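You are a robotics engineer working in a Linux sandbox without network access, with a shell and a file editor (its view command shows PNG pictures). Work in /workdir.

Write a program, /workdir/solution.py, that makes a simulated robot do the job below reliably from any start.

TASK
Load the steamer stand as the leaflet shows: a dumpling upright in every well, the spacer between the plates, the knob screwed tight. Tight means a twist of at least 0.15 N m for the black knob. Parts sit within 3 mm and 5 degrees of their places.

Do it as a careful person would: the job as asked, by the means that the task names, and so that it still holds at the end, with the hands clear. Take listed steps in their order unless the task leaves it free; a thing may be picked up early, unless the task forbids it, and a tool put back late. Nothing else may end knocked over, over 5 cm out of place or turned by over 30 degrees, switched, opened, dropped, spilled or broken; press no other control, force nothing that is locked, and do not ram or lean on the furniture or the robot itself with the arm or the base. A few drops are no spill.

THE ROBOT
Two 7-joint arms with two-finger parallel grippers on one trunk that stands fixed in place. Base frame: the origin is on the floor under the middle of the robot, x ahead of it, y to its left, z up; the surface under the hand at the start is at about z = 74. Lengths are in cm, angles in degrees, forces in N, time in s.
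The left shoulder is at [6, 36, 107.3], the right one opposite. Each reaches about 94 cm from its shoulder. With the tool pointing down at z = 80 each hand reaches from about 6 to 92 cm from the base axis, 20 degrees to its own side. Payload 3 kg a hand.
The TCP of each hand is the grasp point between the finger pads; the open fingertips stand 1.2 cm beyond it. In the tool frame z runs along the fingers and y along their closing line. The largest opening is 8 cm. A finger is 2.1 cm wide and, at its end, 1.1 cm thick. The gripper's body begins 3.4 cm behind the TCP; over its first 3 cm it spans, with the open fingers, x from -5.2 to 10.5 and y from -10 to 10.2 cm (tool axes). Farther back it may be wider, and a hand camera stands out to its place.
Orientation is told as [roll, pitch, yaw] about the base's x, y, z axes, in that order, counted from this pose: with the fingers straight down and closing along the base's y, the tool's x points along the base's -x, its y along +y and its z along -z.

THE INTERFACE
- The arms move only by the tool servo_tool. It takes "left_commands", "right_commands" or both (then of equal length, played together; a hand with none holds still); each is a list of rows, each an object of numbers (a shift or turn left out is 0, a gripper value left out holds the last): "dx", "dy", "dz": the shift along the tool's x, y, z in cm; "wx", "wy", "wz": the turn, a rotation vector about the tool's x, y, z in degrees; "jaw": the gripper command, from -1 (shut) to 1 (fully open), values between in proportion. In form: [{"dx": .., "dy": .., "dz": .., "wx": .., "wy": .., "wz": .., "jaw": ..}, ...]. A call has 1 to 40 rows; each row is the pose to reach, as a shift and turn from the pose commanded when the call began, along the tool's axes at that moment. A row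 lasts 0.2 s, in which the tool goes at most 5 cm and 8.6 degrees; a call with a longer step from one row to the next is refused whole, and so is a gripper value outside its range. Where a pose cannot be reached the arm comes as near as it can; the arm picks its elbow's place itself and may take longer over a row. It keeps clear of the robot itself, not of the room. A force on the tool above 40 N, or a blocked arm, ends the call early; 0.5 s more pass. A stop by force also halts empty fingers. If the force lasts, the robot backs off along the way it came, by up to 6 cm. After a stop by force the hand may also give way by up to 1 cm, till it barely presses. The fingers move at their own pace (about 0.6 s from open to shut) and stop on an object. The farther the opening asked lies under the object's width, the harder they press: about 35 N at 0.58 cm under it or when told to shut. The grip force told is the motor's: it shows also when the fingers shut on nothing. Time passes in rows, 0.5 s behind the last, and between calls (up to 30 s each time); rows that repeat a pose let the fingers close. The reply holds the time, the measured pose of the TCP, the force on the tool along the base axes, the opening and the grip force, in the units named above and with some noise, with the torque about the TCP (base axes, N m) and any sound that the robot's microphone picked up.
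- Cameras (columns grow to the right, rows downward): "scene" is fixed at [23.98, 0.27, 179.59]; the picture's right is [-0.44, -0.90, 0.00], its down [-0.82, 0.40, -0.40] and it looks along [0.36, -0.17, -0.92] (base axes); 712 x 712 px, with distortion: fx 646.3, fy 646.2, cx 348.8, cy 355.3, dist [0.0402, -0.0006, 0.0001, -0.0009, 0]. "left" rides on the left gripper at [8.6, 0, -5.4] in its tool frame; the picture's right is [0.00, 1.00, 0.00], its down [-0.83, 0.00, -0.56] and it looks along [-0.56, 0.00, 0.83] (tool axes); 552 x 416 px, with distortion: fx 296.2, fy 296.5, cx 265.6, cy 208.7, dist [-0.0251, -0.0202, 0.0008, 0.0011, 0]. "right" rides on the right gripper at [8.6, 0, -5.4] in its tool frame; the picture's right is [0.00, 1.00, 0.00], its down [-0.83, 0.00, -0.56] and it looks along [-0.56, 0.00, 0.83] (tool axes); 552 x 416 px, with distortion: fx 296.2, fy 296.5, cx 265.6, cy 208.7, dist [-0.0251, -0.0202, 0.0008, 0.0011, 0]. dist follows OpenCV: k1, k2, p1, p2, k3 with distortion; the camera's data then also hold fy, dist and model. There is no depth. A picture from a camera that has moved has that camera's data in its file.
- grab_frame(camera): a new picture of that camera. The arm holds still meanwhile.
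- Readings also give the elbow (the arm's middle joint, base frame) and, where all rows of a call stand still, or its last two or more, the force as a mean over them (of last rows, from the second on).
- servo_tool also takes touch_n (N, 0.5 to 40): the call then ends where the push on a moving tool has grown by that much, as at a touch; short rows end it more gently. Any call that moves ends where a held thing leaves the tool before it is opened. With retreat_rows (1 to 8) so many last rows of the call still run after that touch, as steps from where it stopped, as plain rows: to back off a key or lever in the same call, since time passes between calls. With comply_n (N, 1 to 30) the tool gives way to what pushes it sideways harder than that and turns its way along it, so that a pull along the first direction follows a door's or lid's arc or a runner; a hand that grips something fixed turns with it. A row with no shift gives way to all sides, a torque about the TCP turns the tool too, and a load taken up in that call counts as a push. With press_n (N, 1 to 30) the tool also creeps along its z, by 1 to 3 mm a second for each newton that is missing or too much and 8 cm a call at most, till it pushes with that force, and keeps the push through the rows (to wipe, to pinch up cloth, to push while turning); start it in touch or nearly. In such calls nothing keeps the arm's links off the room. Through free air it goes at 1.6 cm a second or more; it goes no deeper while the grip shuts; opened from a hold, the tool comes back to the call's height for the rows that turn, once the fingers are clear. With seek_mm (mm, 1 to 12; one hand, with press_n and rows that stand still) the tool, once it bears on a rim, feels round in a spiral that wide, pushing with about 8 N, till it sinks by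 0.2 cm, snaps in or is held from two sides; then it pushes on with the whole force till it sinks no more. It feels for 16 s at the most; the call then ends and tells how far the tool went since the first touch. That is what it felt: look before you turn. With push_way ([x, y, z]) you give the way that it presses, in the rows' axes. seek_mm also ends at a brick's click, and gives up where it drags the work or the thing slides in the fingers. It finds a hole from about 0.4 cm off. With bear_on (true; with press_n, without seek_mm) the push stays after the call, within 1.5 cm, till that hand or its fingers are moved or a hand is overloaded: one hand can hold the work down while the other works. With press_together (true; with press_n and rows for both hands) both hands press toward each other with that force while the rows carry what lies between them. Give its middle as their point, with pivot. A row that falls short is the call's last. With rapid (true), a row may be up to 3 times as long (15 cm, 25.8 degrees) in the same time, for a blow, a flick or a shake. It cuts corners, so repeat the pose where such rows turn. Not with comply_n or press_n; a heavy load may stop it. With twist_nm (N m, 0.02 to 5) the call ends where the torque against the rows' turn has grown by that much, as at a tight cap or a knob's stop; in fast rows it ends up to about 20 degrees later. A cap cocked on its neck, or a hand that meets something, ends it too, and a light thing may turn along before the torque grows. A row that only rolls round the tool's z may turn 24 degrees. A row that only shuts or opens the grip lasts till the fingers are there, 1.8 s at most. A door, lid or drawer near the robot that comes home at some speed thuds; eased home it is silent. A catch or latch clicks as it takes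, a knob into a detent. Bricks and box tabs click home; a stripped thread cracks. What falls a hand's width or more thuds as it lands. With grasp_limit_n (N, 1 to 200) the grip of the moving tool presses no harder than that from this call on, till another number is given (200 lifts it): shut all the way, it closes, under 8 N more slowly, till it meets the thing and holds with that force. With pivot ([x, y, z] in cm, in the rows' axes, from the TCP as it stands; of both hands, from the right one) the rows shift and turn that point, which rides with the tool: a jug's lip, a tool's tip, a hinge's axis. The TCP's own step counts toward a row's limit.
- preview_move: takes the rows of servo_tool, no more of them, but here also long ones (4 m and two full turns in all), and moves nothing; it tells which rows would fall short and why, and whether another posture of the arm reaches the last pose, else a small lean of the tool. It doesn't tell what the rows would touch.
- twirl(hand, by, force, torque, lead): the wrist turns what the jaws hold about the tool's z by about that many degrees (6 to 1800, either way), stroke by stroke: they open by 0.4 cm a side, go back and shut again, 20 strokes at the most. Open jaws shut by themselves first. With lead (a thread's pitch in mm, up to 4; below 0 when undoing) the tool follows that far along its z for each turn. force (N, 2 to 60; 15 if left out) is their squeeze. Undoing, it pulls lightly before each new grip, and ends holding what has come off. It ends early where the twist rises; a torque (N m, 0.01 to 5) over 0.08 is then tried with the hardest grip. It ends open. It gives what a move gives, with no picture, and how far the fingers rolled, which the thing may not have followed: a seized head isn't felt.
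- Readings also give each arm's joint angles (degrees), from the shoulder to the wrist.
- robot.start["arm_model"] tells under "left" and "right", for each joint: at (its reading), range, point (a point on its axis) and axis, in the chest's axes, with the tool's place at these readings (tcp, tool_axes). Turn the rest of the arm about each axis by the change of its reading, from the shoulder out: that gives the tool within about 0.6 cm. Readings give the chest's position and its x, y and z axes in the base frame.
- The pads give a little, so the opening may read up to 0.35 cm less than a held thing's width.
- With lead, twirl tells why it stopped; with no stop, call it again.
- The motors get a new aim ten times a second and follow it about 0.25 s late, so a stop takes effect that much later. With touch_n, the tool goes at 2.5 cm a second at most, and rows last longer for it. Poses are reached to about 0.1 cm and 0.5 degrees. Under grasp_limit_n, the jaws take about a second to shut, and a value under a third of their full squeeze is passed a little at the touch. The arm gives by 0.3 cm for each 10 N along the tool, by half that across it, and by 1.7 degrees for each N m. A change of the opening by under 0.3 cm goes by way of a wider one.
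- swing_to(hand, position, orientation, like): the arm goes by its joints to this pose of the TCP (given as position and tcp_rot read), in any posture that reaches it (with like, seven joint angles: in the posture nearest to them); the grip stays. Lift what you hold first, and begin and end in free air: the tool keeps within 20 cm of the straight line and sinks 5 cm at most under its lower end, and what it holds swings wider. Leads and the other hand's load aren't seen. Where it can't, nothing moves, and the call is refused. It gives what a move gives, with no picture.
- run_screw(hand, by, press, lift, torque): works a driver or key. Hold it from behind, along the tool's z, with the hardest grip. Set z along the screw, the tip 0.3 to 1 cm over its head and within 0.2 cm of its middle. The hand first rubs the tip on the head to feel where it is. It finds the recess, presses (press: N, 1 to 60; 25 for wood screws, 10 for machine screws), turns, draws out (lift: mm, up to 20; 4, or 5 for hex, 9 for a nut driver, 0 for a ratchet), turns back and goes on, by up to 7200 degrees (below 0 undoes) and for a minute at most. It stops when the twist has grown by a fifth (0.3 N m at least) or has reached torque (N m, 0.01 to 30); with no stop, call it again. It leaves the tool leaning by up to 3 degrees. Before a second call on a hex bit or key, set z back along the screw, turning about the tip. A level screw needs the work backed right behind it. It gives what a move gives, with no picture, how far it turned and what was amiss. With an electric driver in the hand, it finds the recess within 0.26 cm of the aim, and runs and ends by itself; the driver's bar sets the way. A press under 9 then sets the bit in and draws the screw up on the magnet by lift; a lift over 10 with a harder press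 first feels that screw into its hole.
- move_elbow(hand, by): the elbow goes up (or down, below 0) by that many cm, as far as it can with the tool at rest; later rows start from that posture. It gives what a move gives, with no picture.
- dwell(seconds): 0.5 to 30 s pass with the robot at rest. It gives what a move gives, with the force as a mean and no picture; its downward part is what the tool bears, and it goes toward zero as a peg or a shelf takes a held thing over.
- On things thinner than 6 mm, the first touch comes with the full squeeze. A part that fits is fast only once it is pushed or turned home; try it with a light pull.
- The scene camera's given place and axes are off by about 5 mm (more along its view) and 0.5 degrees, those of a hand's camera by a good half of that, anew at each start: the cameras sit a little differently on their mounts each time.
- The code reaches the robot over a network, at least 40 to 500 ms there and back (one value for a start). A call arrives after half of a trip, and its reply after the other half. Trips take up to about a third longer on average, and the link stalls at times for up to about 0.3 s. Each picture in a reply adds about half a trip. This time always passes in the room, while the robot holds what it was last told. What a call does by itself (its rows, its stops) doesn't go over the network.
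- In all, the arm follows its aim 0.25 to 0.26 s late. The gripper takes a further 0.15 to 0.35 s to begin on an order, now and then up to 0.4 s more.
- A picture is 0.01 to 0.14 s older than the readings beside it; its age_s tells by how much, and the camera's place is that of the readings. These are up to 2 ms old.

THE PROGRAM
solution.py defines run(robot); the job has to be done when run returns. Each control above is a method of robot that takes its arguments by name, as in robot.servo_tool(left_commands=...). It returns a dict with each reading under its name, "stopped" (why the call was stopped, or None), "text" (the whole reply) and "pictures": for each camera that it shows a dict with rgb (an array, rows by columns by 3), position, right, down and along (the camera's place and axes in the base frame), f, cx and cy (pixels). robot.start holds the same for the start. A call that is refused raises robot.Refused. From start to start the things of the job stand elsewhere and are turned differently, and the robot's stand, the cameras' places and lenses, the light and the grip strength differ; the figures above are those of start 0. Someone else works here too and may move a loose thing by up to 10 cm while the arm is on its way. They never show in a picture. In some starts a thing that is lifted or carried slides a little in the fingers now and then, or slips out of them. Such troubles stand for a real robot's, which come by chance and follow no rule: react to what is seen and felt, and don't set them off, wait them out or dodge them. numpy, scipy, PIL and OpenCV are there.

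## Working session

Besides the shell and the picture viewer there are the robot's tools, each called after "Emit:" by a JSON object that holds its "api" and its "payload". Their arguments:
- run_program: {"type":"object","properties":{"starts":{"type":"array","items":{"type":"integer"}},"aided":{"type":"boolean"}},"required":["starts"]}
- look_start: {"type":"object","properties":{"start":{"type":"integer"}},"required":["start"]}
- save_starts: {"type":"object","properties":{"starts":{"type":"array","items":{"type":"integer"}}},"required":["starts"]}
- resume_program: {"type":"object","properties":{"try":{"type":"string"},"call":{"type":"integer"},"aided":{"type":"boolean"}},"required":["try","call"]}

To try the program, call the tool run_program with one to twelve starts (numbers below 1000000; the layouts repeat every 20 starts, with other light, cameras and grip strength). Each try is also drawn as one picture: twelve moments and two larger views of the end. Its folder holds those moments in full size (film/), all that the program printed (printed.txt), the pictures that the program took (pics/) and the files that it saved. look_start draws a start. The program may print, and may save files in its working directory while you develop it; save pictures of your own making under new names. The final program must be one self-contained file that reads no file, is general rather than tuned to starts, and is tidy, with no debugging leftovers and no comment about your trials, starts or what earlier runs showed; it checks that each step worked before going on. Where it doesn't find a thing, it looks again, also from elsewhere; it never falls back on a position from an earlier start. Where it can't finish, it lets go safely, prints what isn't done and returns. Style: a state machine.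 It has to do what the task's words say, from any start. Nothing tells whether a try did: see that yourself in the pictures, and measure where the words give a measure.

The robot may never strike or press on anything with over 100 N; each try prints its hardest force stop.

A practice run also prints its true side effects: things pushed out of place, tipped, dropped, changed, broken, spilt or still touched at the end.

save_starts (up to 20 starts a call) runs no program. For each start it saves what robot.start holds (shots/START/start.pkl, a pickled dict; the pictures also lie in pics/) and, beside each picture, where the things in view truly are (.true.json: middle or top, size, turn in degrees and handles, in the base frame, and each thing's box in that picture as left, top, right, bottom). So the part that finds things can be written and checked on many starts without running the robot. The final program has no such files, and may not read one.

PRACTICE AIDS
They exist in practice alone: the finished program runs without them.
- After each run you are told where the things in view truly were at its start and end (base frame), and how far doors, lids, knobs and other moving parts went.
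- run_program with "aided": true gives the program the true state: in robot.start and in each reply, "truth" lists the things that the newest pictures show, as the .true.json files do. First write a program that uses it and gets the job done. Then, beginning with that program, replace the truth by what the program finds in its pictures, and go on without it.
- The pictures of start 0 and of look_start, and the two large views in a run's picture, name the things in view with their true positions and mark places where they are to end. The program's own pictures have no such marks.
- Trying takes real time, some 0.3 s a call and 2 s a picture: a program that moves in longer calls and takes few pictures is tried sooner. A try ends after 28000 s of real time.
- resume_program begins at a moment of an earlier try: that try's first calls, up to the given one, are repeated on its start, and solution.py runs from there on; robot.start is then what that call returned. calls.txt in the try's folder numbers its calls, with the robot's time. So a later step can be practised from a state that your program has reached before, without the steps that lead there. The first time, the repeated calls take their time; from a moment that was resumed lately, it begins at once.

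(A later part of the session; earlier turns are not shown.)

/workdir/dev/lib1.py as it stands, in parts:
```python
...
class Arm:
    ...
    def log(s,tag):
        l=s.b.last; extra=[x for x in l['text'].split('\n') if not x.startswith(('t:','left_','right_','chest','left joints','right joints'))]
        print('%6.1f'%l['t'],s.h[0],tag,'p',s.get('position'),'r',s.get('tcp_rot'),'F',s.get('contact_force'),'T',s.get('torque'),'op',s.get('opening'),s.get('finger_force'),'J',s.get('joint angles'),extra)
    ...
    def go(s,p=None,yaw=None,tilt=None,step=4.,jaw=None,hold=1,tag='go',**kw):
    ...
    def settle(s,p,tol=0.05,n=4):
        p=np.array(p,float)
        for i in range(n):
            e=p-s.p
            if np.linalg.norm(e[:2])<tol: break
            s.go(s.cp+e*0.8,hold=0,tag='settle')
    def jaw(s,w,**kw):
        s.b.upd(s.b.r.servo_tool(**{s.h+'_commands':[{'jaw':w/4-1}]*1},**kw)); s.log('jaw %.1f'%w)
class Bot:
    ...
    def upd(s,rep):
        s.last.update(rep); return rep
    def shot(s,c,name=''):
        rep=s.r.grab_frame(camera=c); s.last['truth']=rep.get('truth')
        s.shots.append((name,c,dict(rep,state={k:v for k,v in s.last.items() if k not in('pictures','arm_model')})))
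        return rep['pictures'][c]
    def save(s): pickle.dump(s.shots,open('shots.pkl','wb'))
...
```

```bash
cd /workdir; ls; ls dev runs; cat dev/lib1.py; cat solution.py
```

```text
dev
pics
runs
shots
solution.py
start0
dev:
a.png
b.png
ba0.py
c.png
corr3_left.npy
geo.py
lib0.py
lib1.py
mont.py
prof.py
proto1.py
proto2.py

runs:
002_start3
003_start10
004_start3
005_start3
006_start3
007_start3
008_start3
009_start3
import numpy as np, cv2, pickle, time
from scipy.spatial.transform import Rotation as Rot
R0=np.diag([-1.,1,-1])
def rpy(r,p,y): return Rot.from_euler('xyz',[r,p,y],degrees=True).as_matrix()@R0
def att(yaw,tilt=0): return rpy(0,tilt,yaw)
def az(a): return np.array([np.cos(np.radians(a)),np.sin(np.radians(a)),0])
KEYS=['dx','dy','dz','wx','wy','wz']
class Arm:
    def __init__(s,bot,h):
        s.b=bot; s.h=h; s.cp=s.p; s.cR=s.R
        r=bot.last[h+'_tcp_rot']; s.tilt=r[1]; s.yaw=r[2]
    @property
    def p(s): return np.array(s.b.last[s.h+'_position'])
    @property
    def R(s): return rpy(*s.b.last[s.h+'_tcp_rot'])
    def get(s,k): return s.b.last[s.h+'_'+k]
    def log(s,tag):
        l=s.b.last; extra=[x for x in l['text'].split('\n') if not x.startswith(('t:','left_','right_','chest','left joints','right joints'))]
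        print('%6.1f'%l['t'],s.h[0],tag,'p',s.get('position'),'r',s.get('tcp_rot'),'F',s.get('contact_force'),'T',s.get('torque'),'op',s.get('opening'),s.get('finger_force'),'J',s.get('joint angles'),extra)
    def sync(s):
        s.cp=s.p; s.cR=s.R
    def go(s,p=None,yaw=None,tilt=None,step=4.,jaw=None,hold=1,tag='go',**kw):
        p=s.cp if p is None else np.array(p,float); yaw=s.yaw if yaw is None else yaw; tilt=s.tilt if tilt is None else tilt
        n=int(max(1,np.ceil(np.linalg.norm(p-s.cp)/step),np.ceil(np.hypot(yaw-s.yaw,tilt-s.tilt)/7.5)))
        path=[(s.cp+(p-s.cp)*i/n,att(s.yaw+(yaw-s.yaw)*i/n,s.tilt+(tilt-s.tilt)*i/n)) for i in list(range(1,n+1))+[n]*hold]
        s.yaw,s.tilt=yaw,tilt
        per=40 if np.hypot(yaw-s.yaw,0)<1 and n<=39 and np.allclose(path[0][1],path[-1][1],atol=0.05) else 22
        for k in range(0,len(path),per):
            rows=[]
            for q,Q in path[k:k+per]:
                r=dict(zip(KEYS,map(float,np.r_[s.cR.T@(q-s.cp),Rot.from_matrix(s.cR.T@Q).as_rotvec(degrees=True)])))
                if jaw is not None: r['jaw']=jaw
                rows.append(r)
            rep=s.b.upd(s.b.r.servo_tool(**{s.h+'_commands':rows},**kw))
            p0=s.cp; s.cp,s.cR=q,Q
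            if rep['stopped']:
                d=q-p0
                if np.linalg.norm(d)>1e-6: s.cp=p0+d*np.clip((s.p-p0)@d/(d@d),0,1)
                break
            if 'press_n' in kw: s.cp=s.p
        s.log(tag+' %s'%np.round(p,2))
        return rep
    def settle(s,p,tol=0.05,n=4):
        p=np.array(p,float)
        for i in range(n):
            e=p-s.p
            if np.linalg.norm(e[:2])<tol: break
            s.go(s.cp+e*0.8,hold=0,tag='settle')
    def jaw(s,w,**kw):
        s.b.upd(s.b.r.servo_tool(**{s.h+'_commands':[{'jaw':w/4-1}]*1},**kw)); s.log('jaw %.1f'%w)
class Bot:
    def __init__(s,robot):
        s.r=robot; s.last=dict(robot.start); s.shots=[]
        s.L=Arm(s,'left'); s.Rr=Arm(s,'right')
    def upd(s,rep):
        s.last.update(rep); return rep
    def shot(s,c,name=''):
        rep=s.r.grab_frame(camera=c); s.last['truth']=rep.get('truth')
        s.shots.append((name,c,dict(rep,state={k:v for k,v in s.last.items() if k not in('pictures','arm_model')})))
        return rep['pictures'][c]
    def save(s): pickle.dump(s.shots,open('shots.pkl','wb'))
    def things(s,name): return [t for t in s.last['truth'] if name in t['name'] and 'leaflet' not in t['name']]
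    def tell(s,name):
        for t in s.things(name): print('      TRUE',t['name'],t['centre'],'yaw',t['yaw'],'tilt',t['tilt'],t['foot_top_z'])
    def look(s,target,dist,R):
        return np.array(target)-dist*(R@[-0.5625,0,0.8268])-R@[8.62,0,-5.41]
import numpy as np, cv2, pickle, time
from scipy.spatial.transform import Rotation as Rot
R0=np.diag([-1.,1,-1])
def rpy(r,p,y): return Rot.from_euler('xyz',[r,p,y],degrees=True).as_matrix()@R0
def att(yaw,tilt=0): return rpy(0,tilt,yaw)
def az(a): return np.array([np.cos(np.radians(a)),np.sin(np.radians(a)),0])
KEYS=['dx','dy','dz','wx','wy','wz']
class Arm:
    def __init__(s,bot,h):
        s.b=bot; s.h=h; s.cp=s.p; s.cR=s.R
        r=bot.last[h+'_tcp_rot']; s.tilt=r[1]; s.yaw=r[2]
    @property
    def p(s): return np.array(s.b.last[s.h+'_position'])
    @property
    def R(s): return rpy(*s.b.last[s.h+'_tcp_rot'])
    def get(s,k): return s.b.last[s.h+'_'+k]
    def log(s,tag):
        l=s.b.last; extra=[x for x in l['text'].split('\n') if not x.startswith(('t:','left_','right_','chest','left joints','right joints'))]
        print('%6.1f'%l['t'],s.h[0],tag,'p',s.get('position'),'r',s.get('tcp_rot'),'F',s.get('contact_force'),'T',s.get('torque'),'op',s.get('opening'),s.get('finger_force'),'J',s.get('joint angles'),extra)
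    def sync(s):
        s.cp=s.p; s.cR=s.R
    def go(s,p=None,yaw=None,tilt=None,step=4.,jaw=None,hold=1,tag='go',**kw):
        p=s.cp if p is None else np.array(p,float); yaw=s.yaw if yaw is None else yaw; tilt=s.tilt if tilt is None else tilt
        n=int(max(1,np.ceil(np.linalg.norm(p-s.cp)/step),np.ceil(np.hypot(yaw-s.yaw,tilt-s.tilt)/7.5)))
        path=[(s.cp+(p-s.cp)*i/n,att(s.yaw+(yaw-s.yaw)*i/n,s.tilt+(tilt-s.tilt)*i/n)) for i in list(range(1,n+1))+[n]*hold]
        s.yaw,s.tilt=yaw,tilt
        per=40 if np.hypot(yaw-s.yaw,0)<1 and n<=39 and np.allclose(path[0][1],path[-1][1],atol=0.05) else 22
        for k in range(0,len(path),per):
            rows=[]
            for q,Q in path[k:k+per]:
                r=dict(zip(KEYS,map(float,np.r_[s.cR.T@(q-s.cp),Rot.from_matrix(s.cR.T@Q).as_rotvec(degrees=True)])))
                if jaw is not None: r['jaw']=jaw
                rows.append(r)
            rep=s.b.upd(s.b.r.servo_tool(**{s.h+'_commands':rows},**kw))
            p0=s.cp; s.cp,s.cR=q,Q
            if rep['stopped']:
                d=q-p0
                if np.linalg.norm(d)>1e-6: s.cp=p0+d*np.clip((s.p-p0)@d/(d@d),0,1)
                break
            if 'press_n' in kw: s.cp=s.p
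        s.log(tag+' %s'%np.round(p,2))
        return rep
    def settle(s,p,tol=0.05,n=4):
        p=np.array(p,float)
        for i in range(n):
            e=p-s.p
            if np.linalg.norm(e[:2])<tol: break
            s.go(s.cp+e*0.8,hold=0,tag='settle')
    def jaw(s,w,**kw):
        s.b.upd(s.b.r.servo_tool(**{s.h+'_commands':[{'jaw':w/4-1}]*1},**kw)); s.log('jaw %.1f'%w)
class Bot:
    def __init__(s,robot):
        s.r=robot; s.last=dict(robot.start); s.shots=[]
        s.L=Arm(s,'left'); s.Rr=Arm(s,'right')
    def upd(s,rep):
        s.last.update(rep); return rep
    def shot(s,c,name=''):
        rep=s.r.grab_frame(camera=c); s.last['truth']=rep.get('truth')
        s.shots.append((name,c,dict(rep,state={k:v for k,v in s.last.items() if k not in('pictures','arm_model')})))
        return rep['pictures'][c]
    def save(s): pickle.dump(s.shots,open('shots.pkl','wb'))
    def things(s,name): return [t for t in s.last['truth'] if name in t['name'] and 'leaflet' not in t['name']]
    def tell(s,name):
        for t in s.things(name): print('      TRUE',t['name'],t['centre'],'yaw',t['yaw'],'tilt',t['tilt'],t['foot_top_z'])
    def look(s,target,dist,R):
        return np.array(target)-dist*(R@[-0.5625,0,0.8268])-R@[8.62,0,-5.41]
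def run(robot):
    b=Bot(robot) if 'left_position' in robot.start else None
    if b is None:
        rep=robot.dwell(seconds=0.5); robot.start.update(rep); b=Bot(robot)
    L,R=b.L,b.Rr
    try: job(b,L,R)
    finally: b.save()
def job(b,L,R):
    robot=b.r
    b.shot('right'); b.tell('knob'); b.tell('steamer')
    for i in range(8):
        rep=b.upd(robot.twirl(hand='left',by=360,force=15,torque=0.2,lead=1.25)); L.log('twirl')
        b.shot('right'); b.tell('knob'); b.tell('steamer')
```

```bash
cd /workdir; cat dev/proto2.py; cat dev/geo.py; cat dev/ba0.py; cat dev/mont.py
```

```text
import numpy as np, cv2, pickle, time
from scipy.spatial.transform import Rotation as Rot
R0=np.diag([-1.,1,-1])
def rpy(r,p,y): return Rot.from_euler('xyz',[r,p,y],degrees=True).as_matrix()@R0
def att(yaw,tilt=0): return rpy(0,tilt,yaw)
def az(a): return np.array([np.cos(np.radians(a)),np.sin(np.radians(a)),0])
KEYS=['dx','dy','dz','wx','wy','wz']
class Arm:
    def __init__(s,bot,h):
        s.b=bot; s.h=h; s.cp=s.p; s.cR=s.R
        r=bot.last[h+'_tcp_rot']; s.tilt=r[1]; s.yaw=r[2]
    @property
    def p(s): return np.array(s.b.last[s.h+'_position'])
    @property
    def R(s): return rpy(*s.b.last[s.h+'_tcp_rot'])
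    def get(s,k): return s.b.last[s.h+'_'+k]
    def log(s,tag):
        l=s.b.last; extra=[x for x in l['text'].split('\n') if not x.startswith(('t:','left_','right_','chest','left joints','right joints'))]
        print('%6.1f'%l['t'],s.h[0],tag,'p',s.get('position'),'r',s.get('tcp_rot'),'F',s.get('contact_force'),'T',s.get('torque'),'op',s.get('opening'),s.get('finger_force'),'J',s.get('joint angles'),extra)
    def sync(s):
        s.cp=s.p; s.cR=s.R
    def go(s,p=None,yaw=None,tilt=None,step=4.,jaw=None,hold=1,tag='go',**kw):
        p=s.cp if p is None else np.array(p,float); yaw=s.yaw if yaw is None else yaw; tilt=s.tilt if tilt is None else tilt
        n=int(max(1,np.ceil(np.linalg.norm(p-s.cp)/step),np.ceil(np.hypot(yaw-s.yaw,tilt-s.tilt)/7.5)))
        path=[(s.cp+(p-s.cp)*i/n,att(s.yaw+(yaw-s.yaw)*i/n,s.tilt+(tilt-s.tilt)*i/n)) for i in list(range(1,n+1))+[n]*hold]
        s.yaw,s.tilt=yaw,tilt
        per=40 if np.hypot(yaw-s.yaw,0)<1 and n<=39 and np.allclose(path[0][1],path[-1][1],atol=0.05) else 22
        for k in range(0,len(path),per):
            rows=[]
            for q,Q in path[k:k+per]:
                r=dict(zip(KEYS,map(float,np.r_[s.cR.T@(q-s.cp),Rot.from_matrix(s.cR.T@Q).as_rotvec(degrees=True)])))
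                if jaw is not None: r['jaw']=jaw
                rows.append(r)
            rep=s.b.upd(s.b.r.servo_tool(**{s.h+'_commands':rows},**kw))
            p0=s.cp; s.cp,s.cR=q,Q
            if rep['stopped']:
                d=q-p0
                if np.linalg.norm(d)>1e-6: s.cp=p0+d*np.clip((s.p-p0)@d/(d@d),0,1)
                break
            if 'press_n' in kw: s.cp=s.p
        s.log(tag+' %s'%np.round(p,2))
        return rep
    def settle(s,p,tol=0.05,n=4):
        p=np.array(p,float)
        for i in range(n):
            e=p-s.p
            if np.linalg.norm(e[:2])<tol: break
            s.go(s.cp+e*0.8,hold=0,tag='settle')
    def jaw(s,w,**kw):
        s.b.upd(s.b.r.servo_tool(**{s.h+'_commands':[{'jaw':w/4-1}]*1},**kw)); s.log('jaw %.1f'%w)
class Bot:
    def __init__(s,robot):
        s.r=robot; s.last=dict(robot.start); s.shots=[]
        s.L=Arm(s,'left'); s.Rr=Arm(s,'right')
    def upd(s,rep):
        s.last.update(rep); return rep
    def shot(s,c,name=''):
        rep=s.r.grab_frame(camera=c); s.last['truth']=rep.get('truth')
        s.shots.append((name,c,dict(rep,state={k:v for k,v in s.last.items() if k not in('pictures','arm_model')})))
        return rep['pictures'][c]
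    def save(s): pickle.dump(s.shots,open('shots.pkl','wb'))
    def things(s,name): return [t for t in s.last['truth'] if name in t['name'] and 'leaflet' not in t['name']]
    def tell(s,name):
        for t in s.things(name): print('      TRUE',t['name'],t['centre'],'yaw',t['yaw'],'tilt',t['tilt'],t['foot_top_z'])
    def look(s,target,dist,R):
        return np.array(target)-dist*(R@[-0.5625,0,0.8268])-R@[8.62,0,-5.41]
def run(robot):
    b=Bot(robot); L,R=b.L,b.Rr
    try: job(b,L,R)
    finally: b.save()
def job(b,L,R):
    robot=b.r
    up=np.array([0,0,1.]); flat=np.array([1,1,0.])
    def near(name,p):
        return min((np.array(t['centre'])*flat for t in b.things(name)),key=lambda c:np.linalg.norm(c-p))
    S=np.array([56,-3,0.])
    R.go([50,-28,95],yaw=60,tilt=-15)
    P=np.array([53,24,0.]); yaw=70; T=52
    off=0.2*az(yaw)
    L.go(P+off+up*95,yaw,T); L.go(P+off+up*84,jaw=0)
    rep=robot.preview_move(left_commands=[{'dz':5},{'dz':5,'dx':30},{'dz':5,'dx':-60},{'wz':-170}]); print({k:v for k,v in rep.items() if k!='truth'})
    L.go(P+off+up*79.5); L.settle(P+off+up*79.5); L.go(L.cp-up*1.4,step=0.5,touch_n=4)
    L.jaw(0); g=L.p-P
    L.go(L.cp+up*14,step=2)
    L.go(S+g+up*13.3,step=3); L.settle(S+g+up*13.3)
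    L.go(L.cp-up*2,step=0.2,touch_n=4,hold=0)
    L.go(L.cp-up*9.5,step=0.5,touch_n=5,hold=0)
    L.jaw(3.5); L.go(L.cp-L.cR[:,2]*6,step=2); L.go(L.cp+up*12); L.go([55,30,100],0,0); b.shot('scene'); b.tell('steamer')
    def dumpling(D,wa,zb,yaw,T,h):
        R.go(D+up*92,0,T,jaw=0.5); R.go(D+up*82); b.shot('right','d above'); D=near('dumpling',D); R.go(D+up*82); R.go(D+up*(75+h),step=1.5); R.settle(D+up*(75+h),0.07); b.shot('right','d pre')
        R.jaw(0,grasp_limit_n=6); g=R.p-D; g[2]-=75; b.shot('right','d grip')
        R.go(R.cp+up*15,step=2.5); W=S+4.6*az(wa)
        R.go(W+up*92,yaw,step=3); b.shot('right','d over')
        pl=max((t for t in b.things('plate') if abs(t['centre'][1]-S[1])<3),key=lambda t:t['centre'][2])
        W=np.array(pl['centre'])*flat+4.6*az(wa+(pl['yaw']+90+30)%60-30)
        z=zb+g[2]
        R.go(W+up*(z+0.8),step=2,touch_n=4); R.settle(W+up*(z+0.8)); b.shot('right','d low')
        R.go(R.cp-up*1.3,step=0.15,touch_n=1.2,hold=0); print('   expected z',z,'W',W)
        R.jaw(4.5); R.go(R.cp*flat+up*92,step=2); b.shot('right','d done')
        for t in b.things('dumpling')+b.things('steamer'):
            if np.linalg.norm(np.array(t['centre'])*flat-S)<8: print('      TRUE',t['name'],t['centre'],'yaw',t['yaw'],'tilt',t['tilt'])
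    ds=[np.array([x,y,0.]) for x in (50,60) for y in (-19,-28.5,-38)]
    dumpling(ds[0],0,77.5,-30,15,2.6); dumpling(ds[1],120,77.5,90,15,2.5); dumpling(ds[2],240,77.5,210,15,2.7)
    C=np.array([72,-19,0.]); S=near('stand',S)
    R.go(C+up*92,0,0,jaw=0); R.go(C+up*81); b.shot('right','s above'); R.go(C+up*77.2,step=1.5); R.settle(C+up*77.2)
    R.jaw(0,grasp_limit_n=20); g=R.p-C; b.shot('right','s grip')
    R.go(R.cp+up*14,step=2.5); R.go(S+g+up*13.3,step=3); R.settle(S+g+up*13.3); b.shot('right','s over')
    R.go(R.cp-up*2,step=0.2,touch_n=4,hold=0); b.shot('right','s in')
    R.go(R.cp*[1,1,0]+up*84.7,step=0.5,touch_n=4,hold=0); R.jaw(3); R.go(R.cp*[1,1,0]+up*93); b.shot('right','s done'); b.tell('spacer'); b.tell('steamer')
    R.go([50,-28,95],yaw=60,tilt=-15); S=near('stand',S)
    P=np.array([69.5,14,0.])
    L.go(P+up*95,0,0,jaw=0); L.go(P+up*82); b.shot('left','p2 above'); L.go(P+up*77.9,step=1.5); L.settle(P+up*77.9)
    L.jaw(0); g=L.p-P; b.shot('left','p2 grip'); L.go(L.cp+up*14,step=2)
    L.go(S+up*(g[2]+13.5),60,step=3); L.settle(S+up*(g[2]+13.3)); b.shot('left','p2 over'); b.shot('right','p2 over')
    L.go(L.cp-up*2,step=0.2,touch_n=4,hold=0); b.shot('left','p2 in')
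    L.go(L.cp-up*4,step=0.4,touch_n=5,hold=0); b.shot('left','p2 down'); L.jaw(3.5); L.go(L.cp+up*10); L.go([55,30,100],0,0); b.shot('scene'); b.tell('steamer'); b.tell('spacer')
    dumpling(ds[3],60,83.3,60,0,2.3); dumpling(ds[4],180,83.3,0,0,2.4); dumpling(ds[5],300,83.3,-60,0,2.5)
    R.go([50,-28,95],yaw=60,tilt=-15); S=near('stand',S)
    K=np.array([72,32,0.])
    L.go(K+up*95,0,0,jaw=0.3); L.go(K+up*82); b.shot('left','k above'); L.go(K+up*77.3,step=1.5); L.settle(K+up*77.3)
    L.jaw(0); g=L.p-K; b.shot('left','k grip'); L.go(L.cp+up*14,step=2)
    L.go(S+g+up*13.4,step=3); L.settle(S+g+up*13.3); b.shot('left','k over'); b.shot('right','k over')
    L.go(L.cp-up*2,step=0.15,touch_n=4,hold=0); b.shot('right','k on'); b.tell('knob'); b.tell('steamer')
import numpy as np, cv2, pickle
from scipy.spatial.transform import Rotation as Rot
from scipy.optimize import least_squares
from scipy import ndimage as ndi
def cam(p,corr=np.zeros(6)):
    R=np.c_[p['right'],p['down'],p['along']]; u,_,vt=np.linalg.svd(R); R=u@vt
    return p['position']+R@corr[:3], R@Rot.from_rotvec(corr[3:]).as_matrix()
def proj(p,X,corr=np.zeros(6)):
    c,R=cam(p,corr); q=(np.atleast_2d(X)-c)@R; x,y=q[:,0]/q[:,2],q[:,1]/q[:,2]
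    k1,k2,p1,p2,_=p['dist']; r2=x*x+y*y; g=1+k1*r2+k2*r2*r2
    return np.c_[(x*g+2*p1*x*y+p2*(r2+2*x*x))*p['f']+p['cx'],(y*g+p1*(r2+2*y*y)+2*p2*x*y)*p['fy']+p['cy']]
def ortho(p,c,z,half=9,res=0.025,corr=np.zeros(6)):
    a=np.arange(-half,half,res); X,Y=np.meshgrid(a,a)
    uv=proj(p,np.c_[X.ravel()+c[0],Y.ravel()+c[1],np.full(X.size,z)],corr).astype(np.float32)
    return cv2.remap(p['rgb'],uv[:,0].reshape(X.shape),uv[:,1].reshape(X.shape),cv2.INTER_CUBIC)
from geo import *
S=pickle.load(open('../runs/005_start3/shots.pkl','rb'))
P=[r['pictures'][c] for n,c,r in S][:10]
def holes(g):
    out=[]
    for k in range(3):
        a=np.radians(60+120*k); e=np.array([np.cos(a),np.sin(a)]); n=np.array([-e[1],e[0]])
        out+=[g[0]*e,g[1]*e+g[2]*n,g[1]*e-g[2]*n]
    return np.array(out)
def model(x):
    h=holes(x[10:13]); a=x[9]; R=np.array([[np.cos(a),-np.sin(a)],[np.sin(a),np.cos(a)]])
    return np.c_[h@R.T+x[6:8],np.full(9,x[8])]
x=np.r_[np.zeros(6),53.05,24,76.3,0,6.2,5.3,0.5]
obs=[]
for p in P:
    g=cv2.cvtColor(p['rgb'],cv2.COLOR_RGB2GRAY).astype(np.float32)
    bh=cv2.morphologyEx(g,cv2.MORPH_BLACKHAT,cv2.getStructuringElement(cv2.MORPH_ELLIPSE,(11,11)))
    rel=bh/(g+bh+5)
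    lab,n=ndi.label(rel>0.3)
    cs=[]
    for i,sl in enumerate(ndi.find_objects(lab)):
        m=lab==i+1
        if 3<m.sum()<90:
            m=ndi.binary_dilation(m); w=np.clip(rel-0.1,0,1)*m; yy,xx=np.nonzero(m); cs.append([(xx*w[m]).sum()/w.sum(),(yy*w[m]).sum()/w.sum()])
    cs=np.array(cs); uv=proj(p,model(x))
    best=min(((np.minimum(np.linalg.norm((uv+[a,b])[:,None]-cs,axis=2).min(1),4).sum(),a,b) for a in range(-12,13) for b in range(-12,13)))
    d=np.linalg.norm((uv+best[1:])[:,None]-cs,axis=2); ok=d.min(1)<4
    print(best,ok.sum()); obs.append((np.nonzero(ok)[0],cs[d.argmin(1)][ok]))
def res(x): return np.concatenate([(proj(p,model(x),x[:6])[i]-o).ravel() for p,(i,o) in zip(P,obs)])
r=least_squares(res,x,loss='soft_l1',f_scale=0.3); x=r.x
print(x.round(3),np.degrees(x[[3,4,5,9]]),r.fun.std())
print(np.sqrt(np.diag(np.linalg.inv(r.jac.T@r.jac)))*r.fun.std())
for p,(i,o) in zip(P,obs): e=proj(p,model(x),x[:6])[i]-o; print(e.mean(0).round(2),e.std(0).round(2))
np.save('corr3_left.npy',x[:6])
from mont import mont
ims=[]
for k,z in ((1,76.3),(9,76.3),(1,78.6),(0,78.6)):
    half=9 if z<77 else 2.25
    im=ortho(P[k],x[6:8],z,half,half/360,x[:6])[:,:,::-1].copy()
    s=360/half
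    for rr in ((8,) if z<77 else (0.45,0.95)): cv2.circle(im,(360,360),int(rr*s),(0,255,0),1)
    if z<77:
        for q in range(3): a=np.radians(120*q); cv2.circle(im,(int(360+4.6*s*np.cos(a)),int(360+4.6*s*np.sin(a))),int(2.8*s),(0,255,0),1)
    ims.append(im)
mont(ims,2,'a.png')
import sys, cv2, numpy as np
def mont(files, cols, out, scale=1.0, crop=None, labels=None):
    ims=[]
    for i,f in enumerate(files):
        im=cv2.imread(f) if isinstance(f,str) else f
        if crop: im=im[crop[1]:crop[3],crop[0]:crop[2]]
        if scale!=1: im=cv2.resize(im,None,fx=scale,fy=scale,interpolation=cv2.INTER_AREA if scale<1 else cv2.INTER_CUBIC)
        im=im.copy()
        if labels: cv2.putText(im,str(labels[i]),(4,16),0,0.5,(0,255,255),1)
        ims.append(im)
    h=max(i.shape[0] for i in ims); w=max(i.shape[1] for i in ims)
    rows=(len(ims)+cols-1)//cols
    M=np.zeros((rows*h,cols*w,3),np.uint8)
    for k,im in enumerate(ims):
        M[k//cols*h:k//cols*h+im.shape[0],k%cols*w:k%cols*w+im.shape[1]]=im
    cv2.imwrite(out,M)
```

View /workdir/start0/pics/000_scene.png

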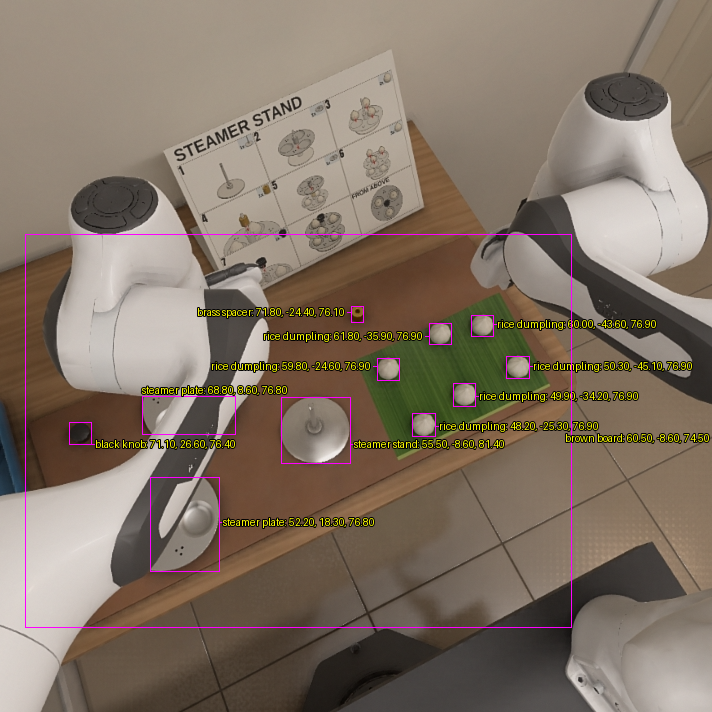

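```bash
cd /workdir; ls runs/009_start3 runs/009_start3/pics | head -40; cat runs/009_start3/printed.txt | cut -c1-420 | tail -60; tail -5 runs/008_start3/calls.txt;  tail -25 runs/009_start3/calls.txt | cut -c1-200
```

```text
runs/009_start3:
calls.txt
film
film.png
pics
printed.txt
shots.pkl
solution.py

runs/009_start3/pics:
244_right.json
244_right.png
247_right.json
247_right.png
250_right.json
250_right.png
253_right.json
253_right.png
256_right.json
256_right.png
259_right.json
259_right.png
262_right.json
262_right.png
265_right.json
265_right.png
268_right.json
268_right.png
      TRUE black knob [55.9, -2.9, 89.1] yaw -90.0 tilt 0 [87.6, 90.6]
      TRUE steamer stand [55.9, -3.0, 81.4] yaw -89.0 tilt 0 [75.0, 87.8]
      TRUE steamer plate [55.9, -2.9, 84.8] yaw -23.0 tilt 0 [83.0, 86.6]
      TRUE steamer plate [55.9, -2.9, 79.0] yaw -88.0 tilt 0 [77.2, 80.8]
 374.0 l twirl p [55.99, -2.93, 89.81] r [-0.2, -0.2, -179.6] F [-0.5, -0.7, -0.4] T [-0.01, 0.01, 0.04] op 4.81 0.3 J [0.2, 34.7, 41.7, 106.7, -29.6, 50.2, -123.1] ['stops so far: 3, the hardest at 48 N', 'fingers rolled: 360.0', 'strokes: 3']
      TRUE black knob [55.9, -3.0, 88.8] yaw -90.0 tilt 0 [87.3, 90.2]
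      TRUE steamer stand [55.9, -3.0, 81.4] yaw -89.0 tilt 0 [75.0, 87.8]
      TRUE steamer plate [55.9, -2.9, 84.8] yaw -23.0 tilt 0 [83.0, 86.6]
      TRUE steamer plate [55.9, -2.9, 79.0] yaw -88.0 tilt 0 [77.2, 80.8]
 404.7 l twirl p [55.91, -2.8, 89.67] r [-0.4, 0.2, -179.5] F [0.0, 1.7, -0.2] T [0.02, -0.02, 0.0] op 4.81 0.0 J [1.7, 33.7, 39.8, 107.4, -28.6, 49.3, -123.5] ['stops so far: 3, the hardest at 48 N', 'fingers rolled: 360.0', 'strokes: 3']
      TRUE black knob [55.9, -2.8, 88.6] yaw -90.0 tilt 0 [87.2, 90.1]
      TRUE steamer stand [55.9, -2.8, 81.4] yaw -90.0 tilt 0 [75.0, 87.8]
      TRUE steamer plate [55.9, -2.7, 84.8] yaw -24.0 tilt 0 [83.0, 86.6]
      TRUE steamer plate [56.0, -2.8, 79.0] yaw -89.0 tilt 0 [77.2, 80.8]
 435.4 l twirl p [55.85, -2.75, 89.57] r [-0.6, 0.4, -179.8] F [0.1, -0.6, -0.6] T [0.01, 0.01, 0.01] op 4.81 0.1 J [2.7, 33.2, 38.7, 107.7, -28.0, 48.9, -124.0] ['stops so far: 3, the hardest at 48 N', 'fingers rolled: 360.0', 'strokes: 3']
      TRUE black knob [55.9, -2.7, 88.5] yaw -90.0 tilt 0 [87.1, 90.0]
      TRUE steamer stand [55.9, -2.7, 81.4] yaw -90.0 tilt 0 [75.0, 87.8]
      TRUE steamer plate [55.9, -2.7, 84.8] yaw -25.0 tilt 0 [83.0, 86.6]
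      TRUE steamer plate [55.9, -2.7, 79.0] yaw -89.0 tilt 0 [77.2, 80.8]
 466.2 l twirl p [55.73, -2.76, 89.44] r [-0.8, 0.4, -179.8] F [0.2, 0.4, 0.0] T [0.01, 0.01, 0.03] op 4.81 0.1 J [3.3, 33.1, 38.0, 107.7, -27.8, 48.8, -124.0] ['stops so far: 3, the hardest at 48 N', 'fingers rolled: 360.0', 'strokes: 3']
      TRUE black knob [55.8, -2.7, 88.4] yaw -90.0 tilt 0 [86.9, 89.8]
      TRUE steamer stand [55.8, -2.7, 81.4] yaw -90.0 tilt 0 [75.0, 87.8]
      TRUE steamer plate [55.8, -2.7, 84.8] yaw -25.0 tilt 0 [83.0, 86.6]
      TRUE steamer plate [55.8, -2.7, 79.0] yaw -89.0 tilt 0 [77.2, 80.8]
 496.9 l twirl p [55.75, -2.68, 89.35] r [-1.4, 0.3, 179.8] F [-0.1, 0.6, 0.1] T [0.0, -0.01, 0.01] op 4.81 0.1 J [3.9, 33.1, 37.5, 107.4, -27.8, 49.4, -124.4] ['stops so far: 3, the hardest at 48 N', 'fingers rolled: 360.0', 'strokes: 3']
      TRUE black knob [55.8, -2.7, 88.3] yaw -90.0 tilt 0 [86.8, 89.7]
      TRUE steamer stand [55.8, -2.7, 81.4] yaw -90.0 tilt 0 [75.0, 87.8]
      TRUE steamer plate [55.8, -2.6, 84.8] yaw -24.0 tilt 0 [83.0, 86.6]
      TRUE steamer plate [55.8, -2.7, 79.0] yaw -89.0 tilt 0 [77.2, 80.8]
 527.7 l twirl p [55.67, -2.66, 89.3] r [-1.7, 0.7, -179.9] F [0.2, -0.1, -0.4] T [-0.02, 0.04, 0.04] op 4.81 0.0 J [4.4, 32.8, 37.0, 107.7, -28.1, 49.1, -123.8] ['stops so far: 3, the hardest at 48 N', 'fingers rolled: 360.0', 'strokes: 3']
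      TRUE black knob [55.8, -2.6, 88.1] yaw -91.0 tilt 0 [86.7, 89.6]
      TRUE steamer stand [55.8, -2.6, 81.4] yaw -92.0 tilt 0 [75.0, 87.8]
      TRUE steamer plate [55.8, -2.6, 84.8] yaw -26.0 tilt 0 [83.0, 86.6]
      TRUE steamer plate [55.8, -2.6, 79.0] yaw -91.0 tilt 0 [77.2, 80.8]
 559.3 l twirl p [55.71, -2.69, 89.27] r [-1.8, 0.8, 179.8] F [-0.6, 0.0, 0.2] T [0.01, 0.0, -0.03] op 4.82 0.0 J [4.6, 32.9, 36.8, 107.6, -28.1, 49.1, -124.0] ['stops so far: 3, the hardest at 48 N', 'fingers rolled: 360.0', 'strokes: 3']
      TRUE black knob [55.9, -2.6, 88.0] yaw -91.0 tilt 0 [86.6, 89.5]
      TRUE steamer stand [55.9, -2.6, 81.4] yaw -169.0 tilt 0 [75.0, 87.8]
      TRUE steamer plate [56.0, -2.6, 84.8] yaw -104.0 tilt 0 [83.0, 86.6]
      TRUE steamer plate [56.0, -2.7, 79.0] yaw -169.0 tilt 0 [77.2, 80.8]
 591.8 l twirl p [55.65, -2.65, 89.26] r [-2.1, 0.7, 179.3] F [0.8, -0.1, 0.4] T [-0.01, 0.0, 0.04] op 4.83 0.0 J [4.8, 32.8, 36.7, 107.6, -28.2, 49.4, -124.3] ['stops so far: 3, the hardest at 48 N', 'fingers rolled: 360.0', 'strokes: 3']
      TRUE black knob [55.8, -2.7, 88.0] yaw -74.0 tilt 0 [86.6, 89.5]
      TRUE steamer stand [55.8, -2.7, 81.4] yaw -149.0 tilt 0 [75.0, 87.8]
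      TRUE steamer plate [55.9, -2.7, 84.8] yaw -84.0 tilt 0 [83.0, 86.6]
      TRUE steamer plate [55.9, -2.7, 79.0] yaw -148.0 tilt 0 [77.2, 80.8]
201 358.9 s servo_tool
202 359.4 s grab_frame
203 360.1 s grab_frame
204 363.1 s servo_tool
205 363.5 s grab_frame
197 341.1 s servo_tool
198 341.6 s grab_frame
199 344.4 s servo_tool
200 348.3 s servo_tool
201 349.5 s servo_tool
202 350.0 s grab_frame
203 350.8 s grab_frame
204 353.1 s servo_tool
205 353.6 s grab_frame
206 374.0 s twirl
207 374.5 s grab_frame
208 404.7 s twirl
209 405.2 s grab_frame
210 435.4 s twirl
211 436.0 s grab_frame
212 466.2 s twirl
213 466.7 s grab_frame
214 496.9 s twirl
215 497.4 s grab_frame
216 527.7 s twirl
217 528.1 s grab_frame
218 559.3 s twirl
219 559.8 s grab_frame
220 591.8 s twirl
221 592.4 s grab_frame
```

```bash
cd /workdir; cat > dev/t_knob.py <<'EOF'
def run(robot):
    b=Bot(robot) if 'left_position' in robot.start else None
    if b is None:
        rep=robot.dwell(seconds=0.5); robot.start.update(rep); b=Bot(robot)
    L,R=b.L,b.Rr
    try: job(b,L,R)
    finally: b.save()
def job(b,L,R):
    robot=b.r
    def tell():
        b.shot('right'); b.tell('knob'); b.tell('steamer')
    L.yaw=-180; L.tilt=0
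    L.go([55.8,-2.6,89.0],yaw=-180); L.go(yaw=70); L.settle([55.8,-2.6,89.0])
    L.jaw(0,grasp_limit_n=200); tell()
    rep=b.upd(robot.servo_tool(left_commands=[{'wz':min(10*i,160)} for i in range(1,18)],twist_nm=0.1)); L.log('turn'); tell()
    rep=b.upd(robot.servo_tool(left_commands=[{}]*10,press_n=20)); L.log('press')
    for i in range(12):
        rep=b.upd(robot.servo_tool(left_commands=[{'wz':5},{'wz':10},{'wz':10},{'wz':10},{'wz':10}],press_n=20)); L.log('turn')
        if i%2: tell()
EOF
cat dev/lib1.py dev/t_knob.py > solution.py
```

```text
(no output)
```

Emit:
{"api": "resume_program", "payload": {"try": "runs/009_start3", "call": 217, "aided": true}}

```text
start 3: the program ran to its end; ended at 578 s after 27 calls; force stops 0; side effects: stand knob is still touched; picture: runs/010_start3/film.png
truly, at the start (base frame, cm): steamer stand middle [56.0, -3.0, 81.4], turned -90.0 degrees; steamer plate middle [69.5, 14.0, 76.8], turned -90.0 degrees; rice dumpling middle [50.0, -19.0, 76.9], turned -90.0 degrees; rice dumpling middle [50.0, -28.5, 76.9], turned -53.0 degrees; rice dumpling middle [50.0, -38.0, 76.9], turned -16.0 degrees; steamer plate middle [53.0, 24.0, 76.8], turned -90.0 degrees; rice dumpling middle [60.0, -19.0, 76.9], turned -90.0 degrees; rice dumpling middle [60.0, -28.5, 76.9], turned -53.0 degrees; rice dumpling middle [60.0, -38.0, 76.9], turned -16.0 degrees; brass spacer middle [72.0, -19.0, 76.1], turned -90.0 degrees; black knob middle [72.0, 32.0, 76.4], turned -90.0 degrees; brown board middle [61.0, -3.0, 74.5], turned -90.0 degrees
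truly, at the end (base frame, cm): steamer stand middle [56.0, -2.7, 81.4], turned -95.0 degrees; steamer plate middle [56.0, -2.7, 84.8], turned -30.0 degrees; rice dumpling middle [60.7, -2.9, 79.5], turned -127.0 degrees; rice dumpling middle [54.1, 1.5, 79.5], turned 32.0 degrees; rice dumpling middle [53.3, -6.4, 79.5], turned -171.0 degrees; steamer plate middle [56.1, -2.7, 79.0], turned -94.0 degrees; rice dumpling middle [58.6, 1.1, 85.3], turned -25.0 degrees; rice dumpling middle [51.6, -2.5, 85.3], turned -49.0 degrees; rice dumpling middle [58.2, -6.4, 85.3], turned -90.0 degrees; black knob middle [56.0, -2.7, 88.0], turned -14.0 degrees; brown board middle [61.0, -3.0, 74.5], turned -90.0 degrees; steamer stand leaflet middle [92.3, -23.2, 87.3], turned -97.0 degrees
] T [-0.02, 0.02, -0.03] op 3.0 28.7 J [7.7, 31.9, 32.6, 108.3, -23.5, 46.2, -97.1] ['stops so far: 3, the hardest at 48 N']
      TRUE black knob [55.9, -2.7, 88.1] yaw 46.0 tilt 0 [86.6, 89.5]
      TRUE steamer stand [55.9, -2.7, 81.4] yaw -95.0 tilt 0 [75.0, 87.8]
      TRUE steamer plate [56.0, -2.6, 84.8] yaw -30.0 tilt 0 [83.0, 86.6]
      TRUE steamer plate [56.0, -2.7, 79.0] yaw -94.0 tilt 0 [77.2, 80.8]
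 565.3 l turn p [55.85, -2.73, 88.82] r [0.3, 0.1, -159.9] F [-5.1, 2.8, 20.2] T [0.0, -0.03, -0.03] op 3.0 28.8 J [5.9, 32.6, 34.5, 108.2, -24.7, 46.5, -106.4] ['stops so far: 3, the hardest at 48 N']
 567.2 l turn p [55.86, -2.73, 88.82] r [0.3, 0.2, -170.1] F [-4.5, 3.1, 20.9] T [0.07, 0.0, -0.05] op 3.0 28.9 J [4.4, 33.2, 36.3, 108.1, -26.3, 46.8, -115.6] ['stops so far: 3, the hardest at 48 N']
      TRUE black knob [56.0, -2.7, 88.0] yaw 26.0 tilt 0 [86.6, 89.5]
      TRUE steamer stand [55.9, -2.7, 81.4] yaw -95.0 tilt 0 [75.0, 87.8]
      TRUE steamer plate [56.0, -2.7, 84.8] yaw -30.0 tilt 0 [83.0, 86.6]
      TRUE steamer plate [56.0, -2.7, 79.0] yaw -94.0 tilt 0 [77.2, 80.8]
 569.9 l turn p [55.86, -2.71, 88.81] r [0.2, 0.2, -179.9] F [-4.3, 2.8, 19.7] T [0.05, -0.06, 0.04] op 3.0 29.0 J [2.8, 33.9, 38.1, 108.0, -27.7, 47.4, -124.6] ['stops so far: 3, the hardest at 48 N']
 572.0 l turn p [55.87, -2.7, 88.81] r [0.1, 0.2, 170.2] F [-6.8, 4.8, 20.6] T [-0.02, -0.11, 0.04] op 3.0 28.7 J [1.4, 34.6, 39.7, 107.7, -29.3, 48.0, -133.5] ['stops so far: 3, the hardest at 48 N']
      TRUE black knob [56.0, -2.7, 88.0] yaw 6.0 tilt 0 [86.6, 89.5]
      TRUE steamer stand [56.0, -2.7, 81.4] yaw -95.0 tilt 0 [75.0, 87.8]
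      TRUE steamer plate [56.0, -2.7, 84.8] yaw -30.0 tilt 0 [83.0, 86.6]
      TRUE steamer plate [56.0, -2.7, 79.0] yaw -94.0 tilt 0 [77.2, 80.8]
 574.7 l turn p [55.89, -2.69, 88.8] r [0.0, 0.2, 160.0] F [-4.1, 3.6, 20.7] T [0.06, -0.05, 0.06] op 3.0 29.2 J [-0.1, 35.4, 41.5, 107.6, -30.9, 48.5, -142.8] ['stops so far: 3, the hardest at 48 N']
 576.6 l turn p [55.9, -2.69, 88.8] r [0.0, 0.2, 150.4] F [-1.0, 2.6, 20.2] T [0.02, -0.07, 0.04] op 3.0 28.9 J [-1.5, 36.2, 43.2, 107.5, -32.4, 49.1, -151.6] ['stops so far: 3, the hardest at 48 N']
      TRUE black knob [56.0, -2.7, 88.0] yaw -14.0 tilt 0 [86.6, 89.5]
      TRUE steamer stand [56.0, -2.7, 81.4] yaw -95.0 tilt 0 [75.0, 87.8]
      TRUE steamer plate [56.0, -2.7, 84.8] yaw -30.0 tilt 0 [83.0, 86.6]
      TRUE steamer plate [56.1, -2.7, 79.0] yaw -94.0 tilt 0 [77.2, 80.8]
```

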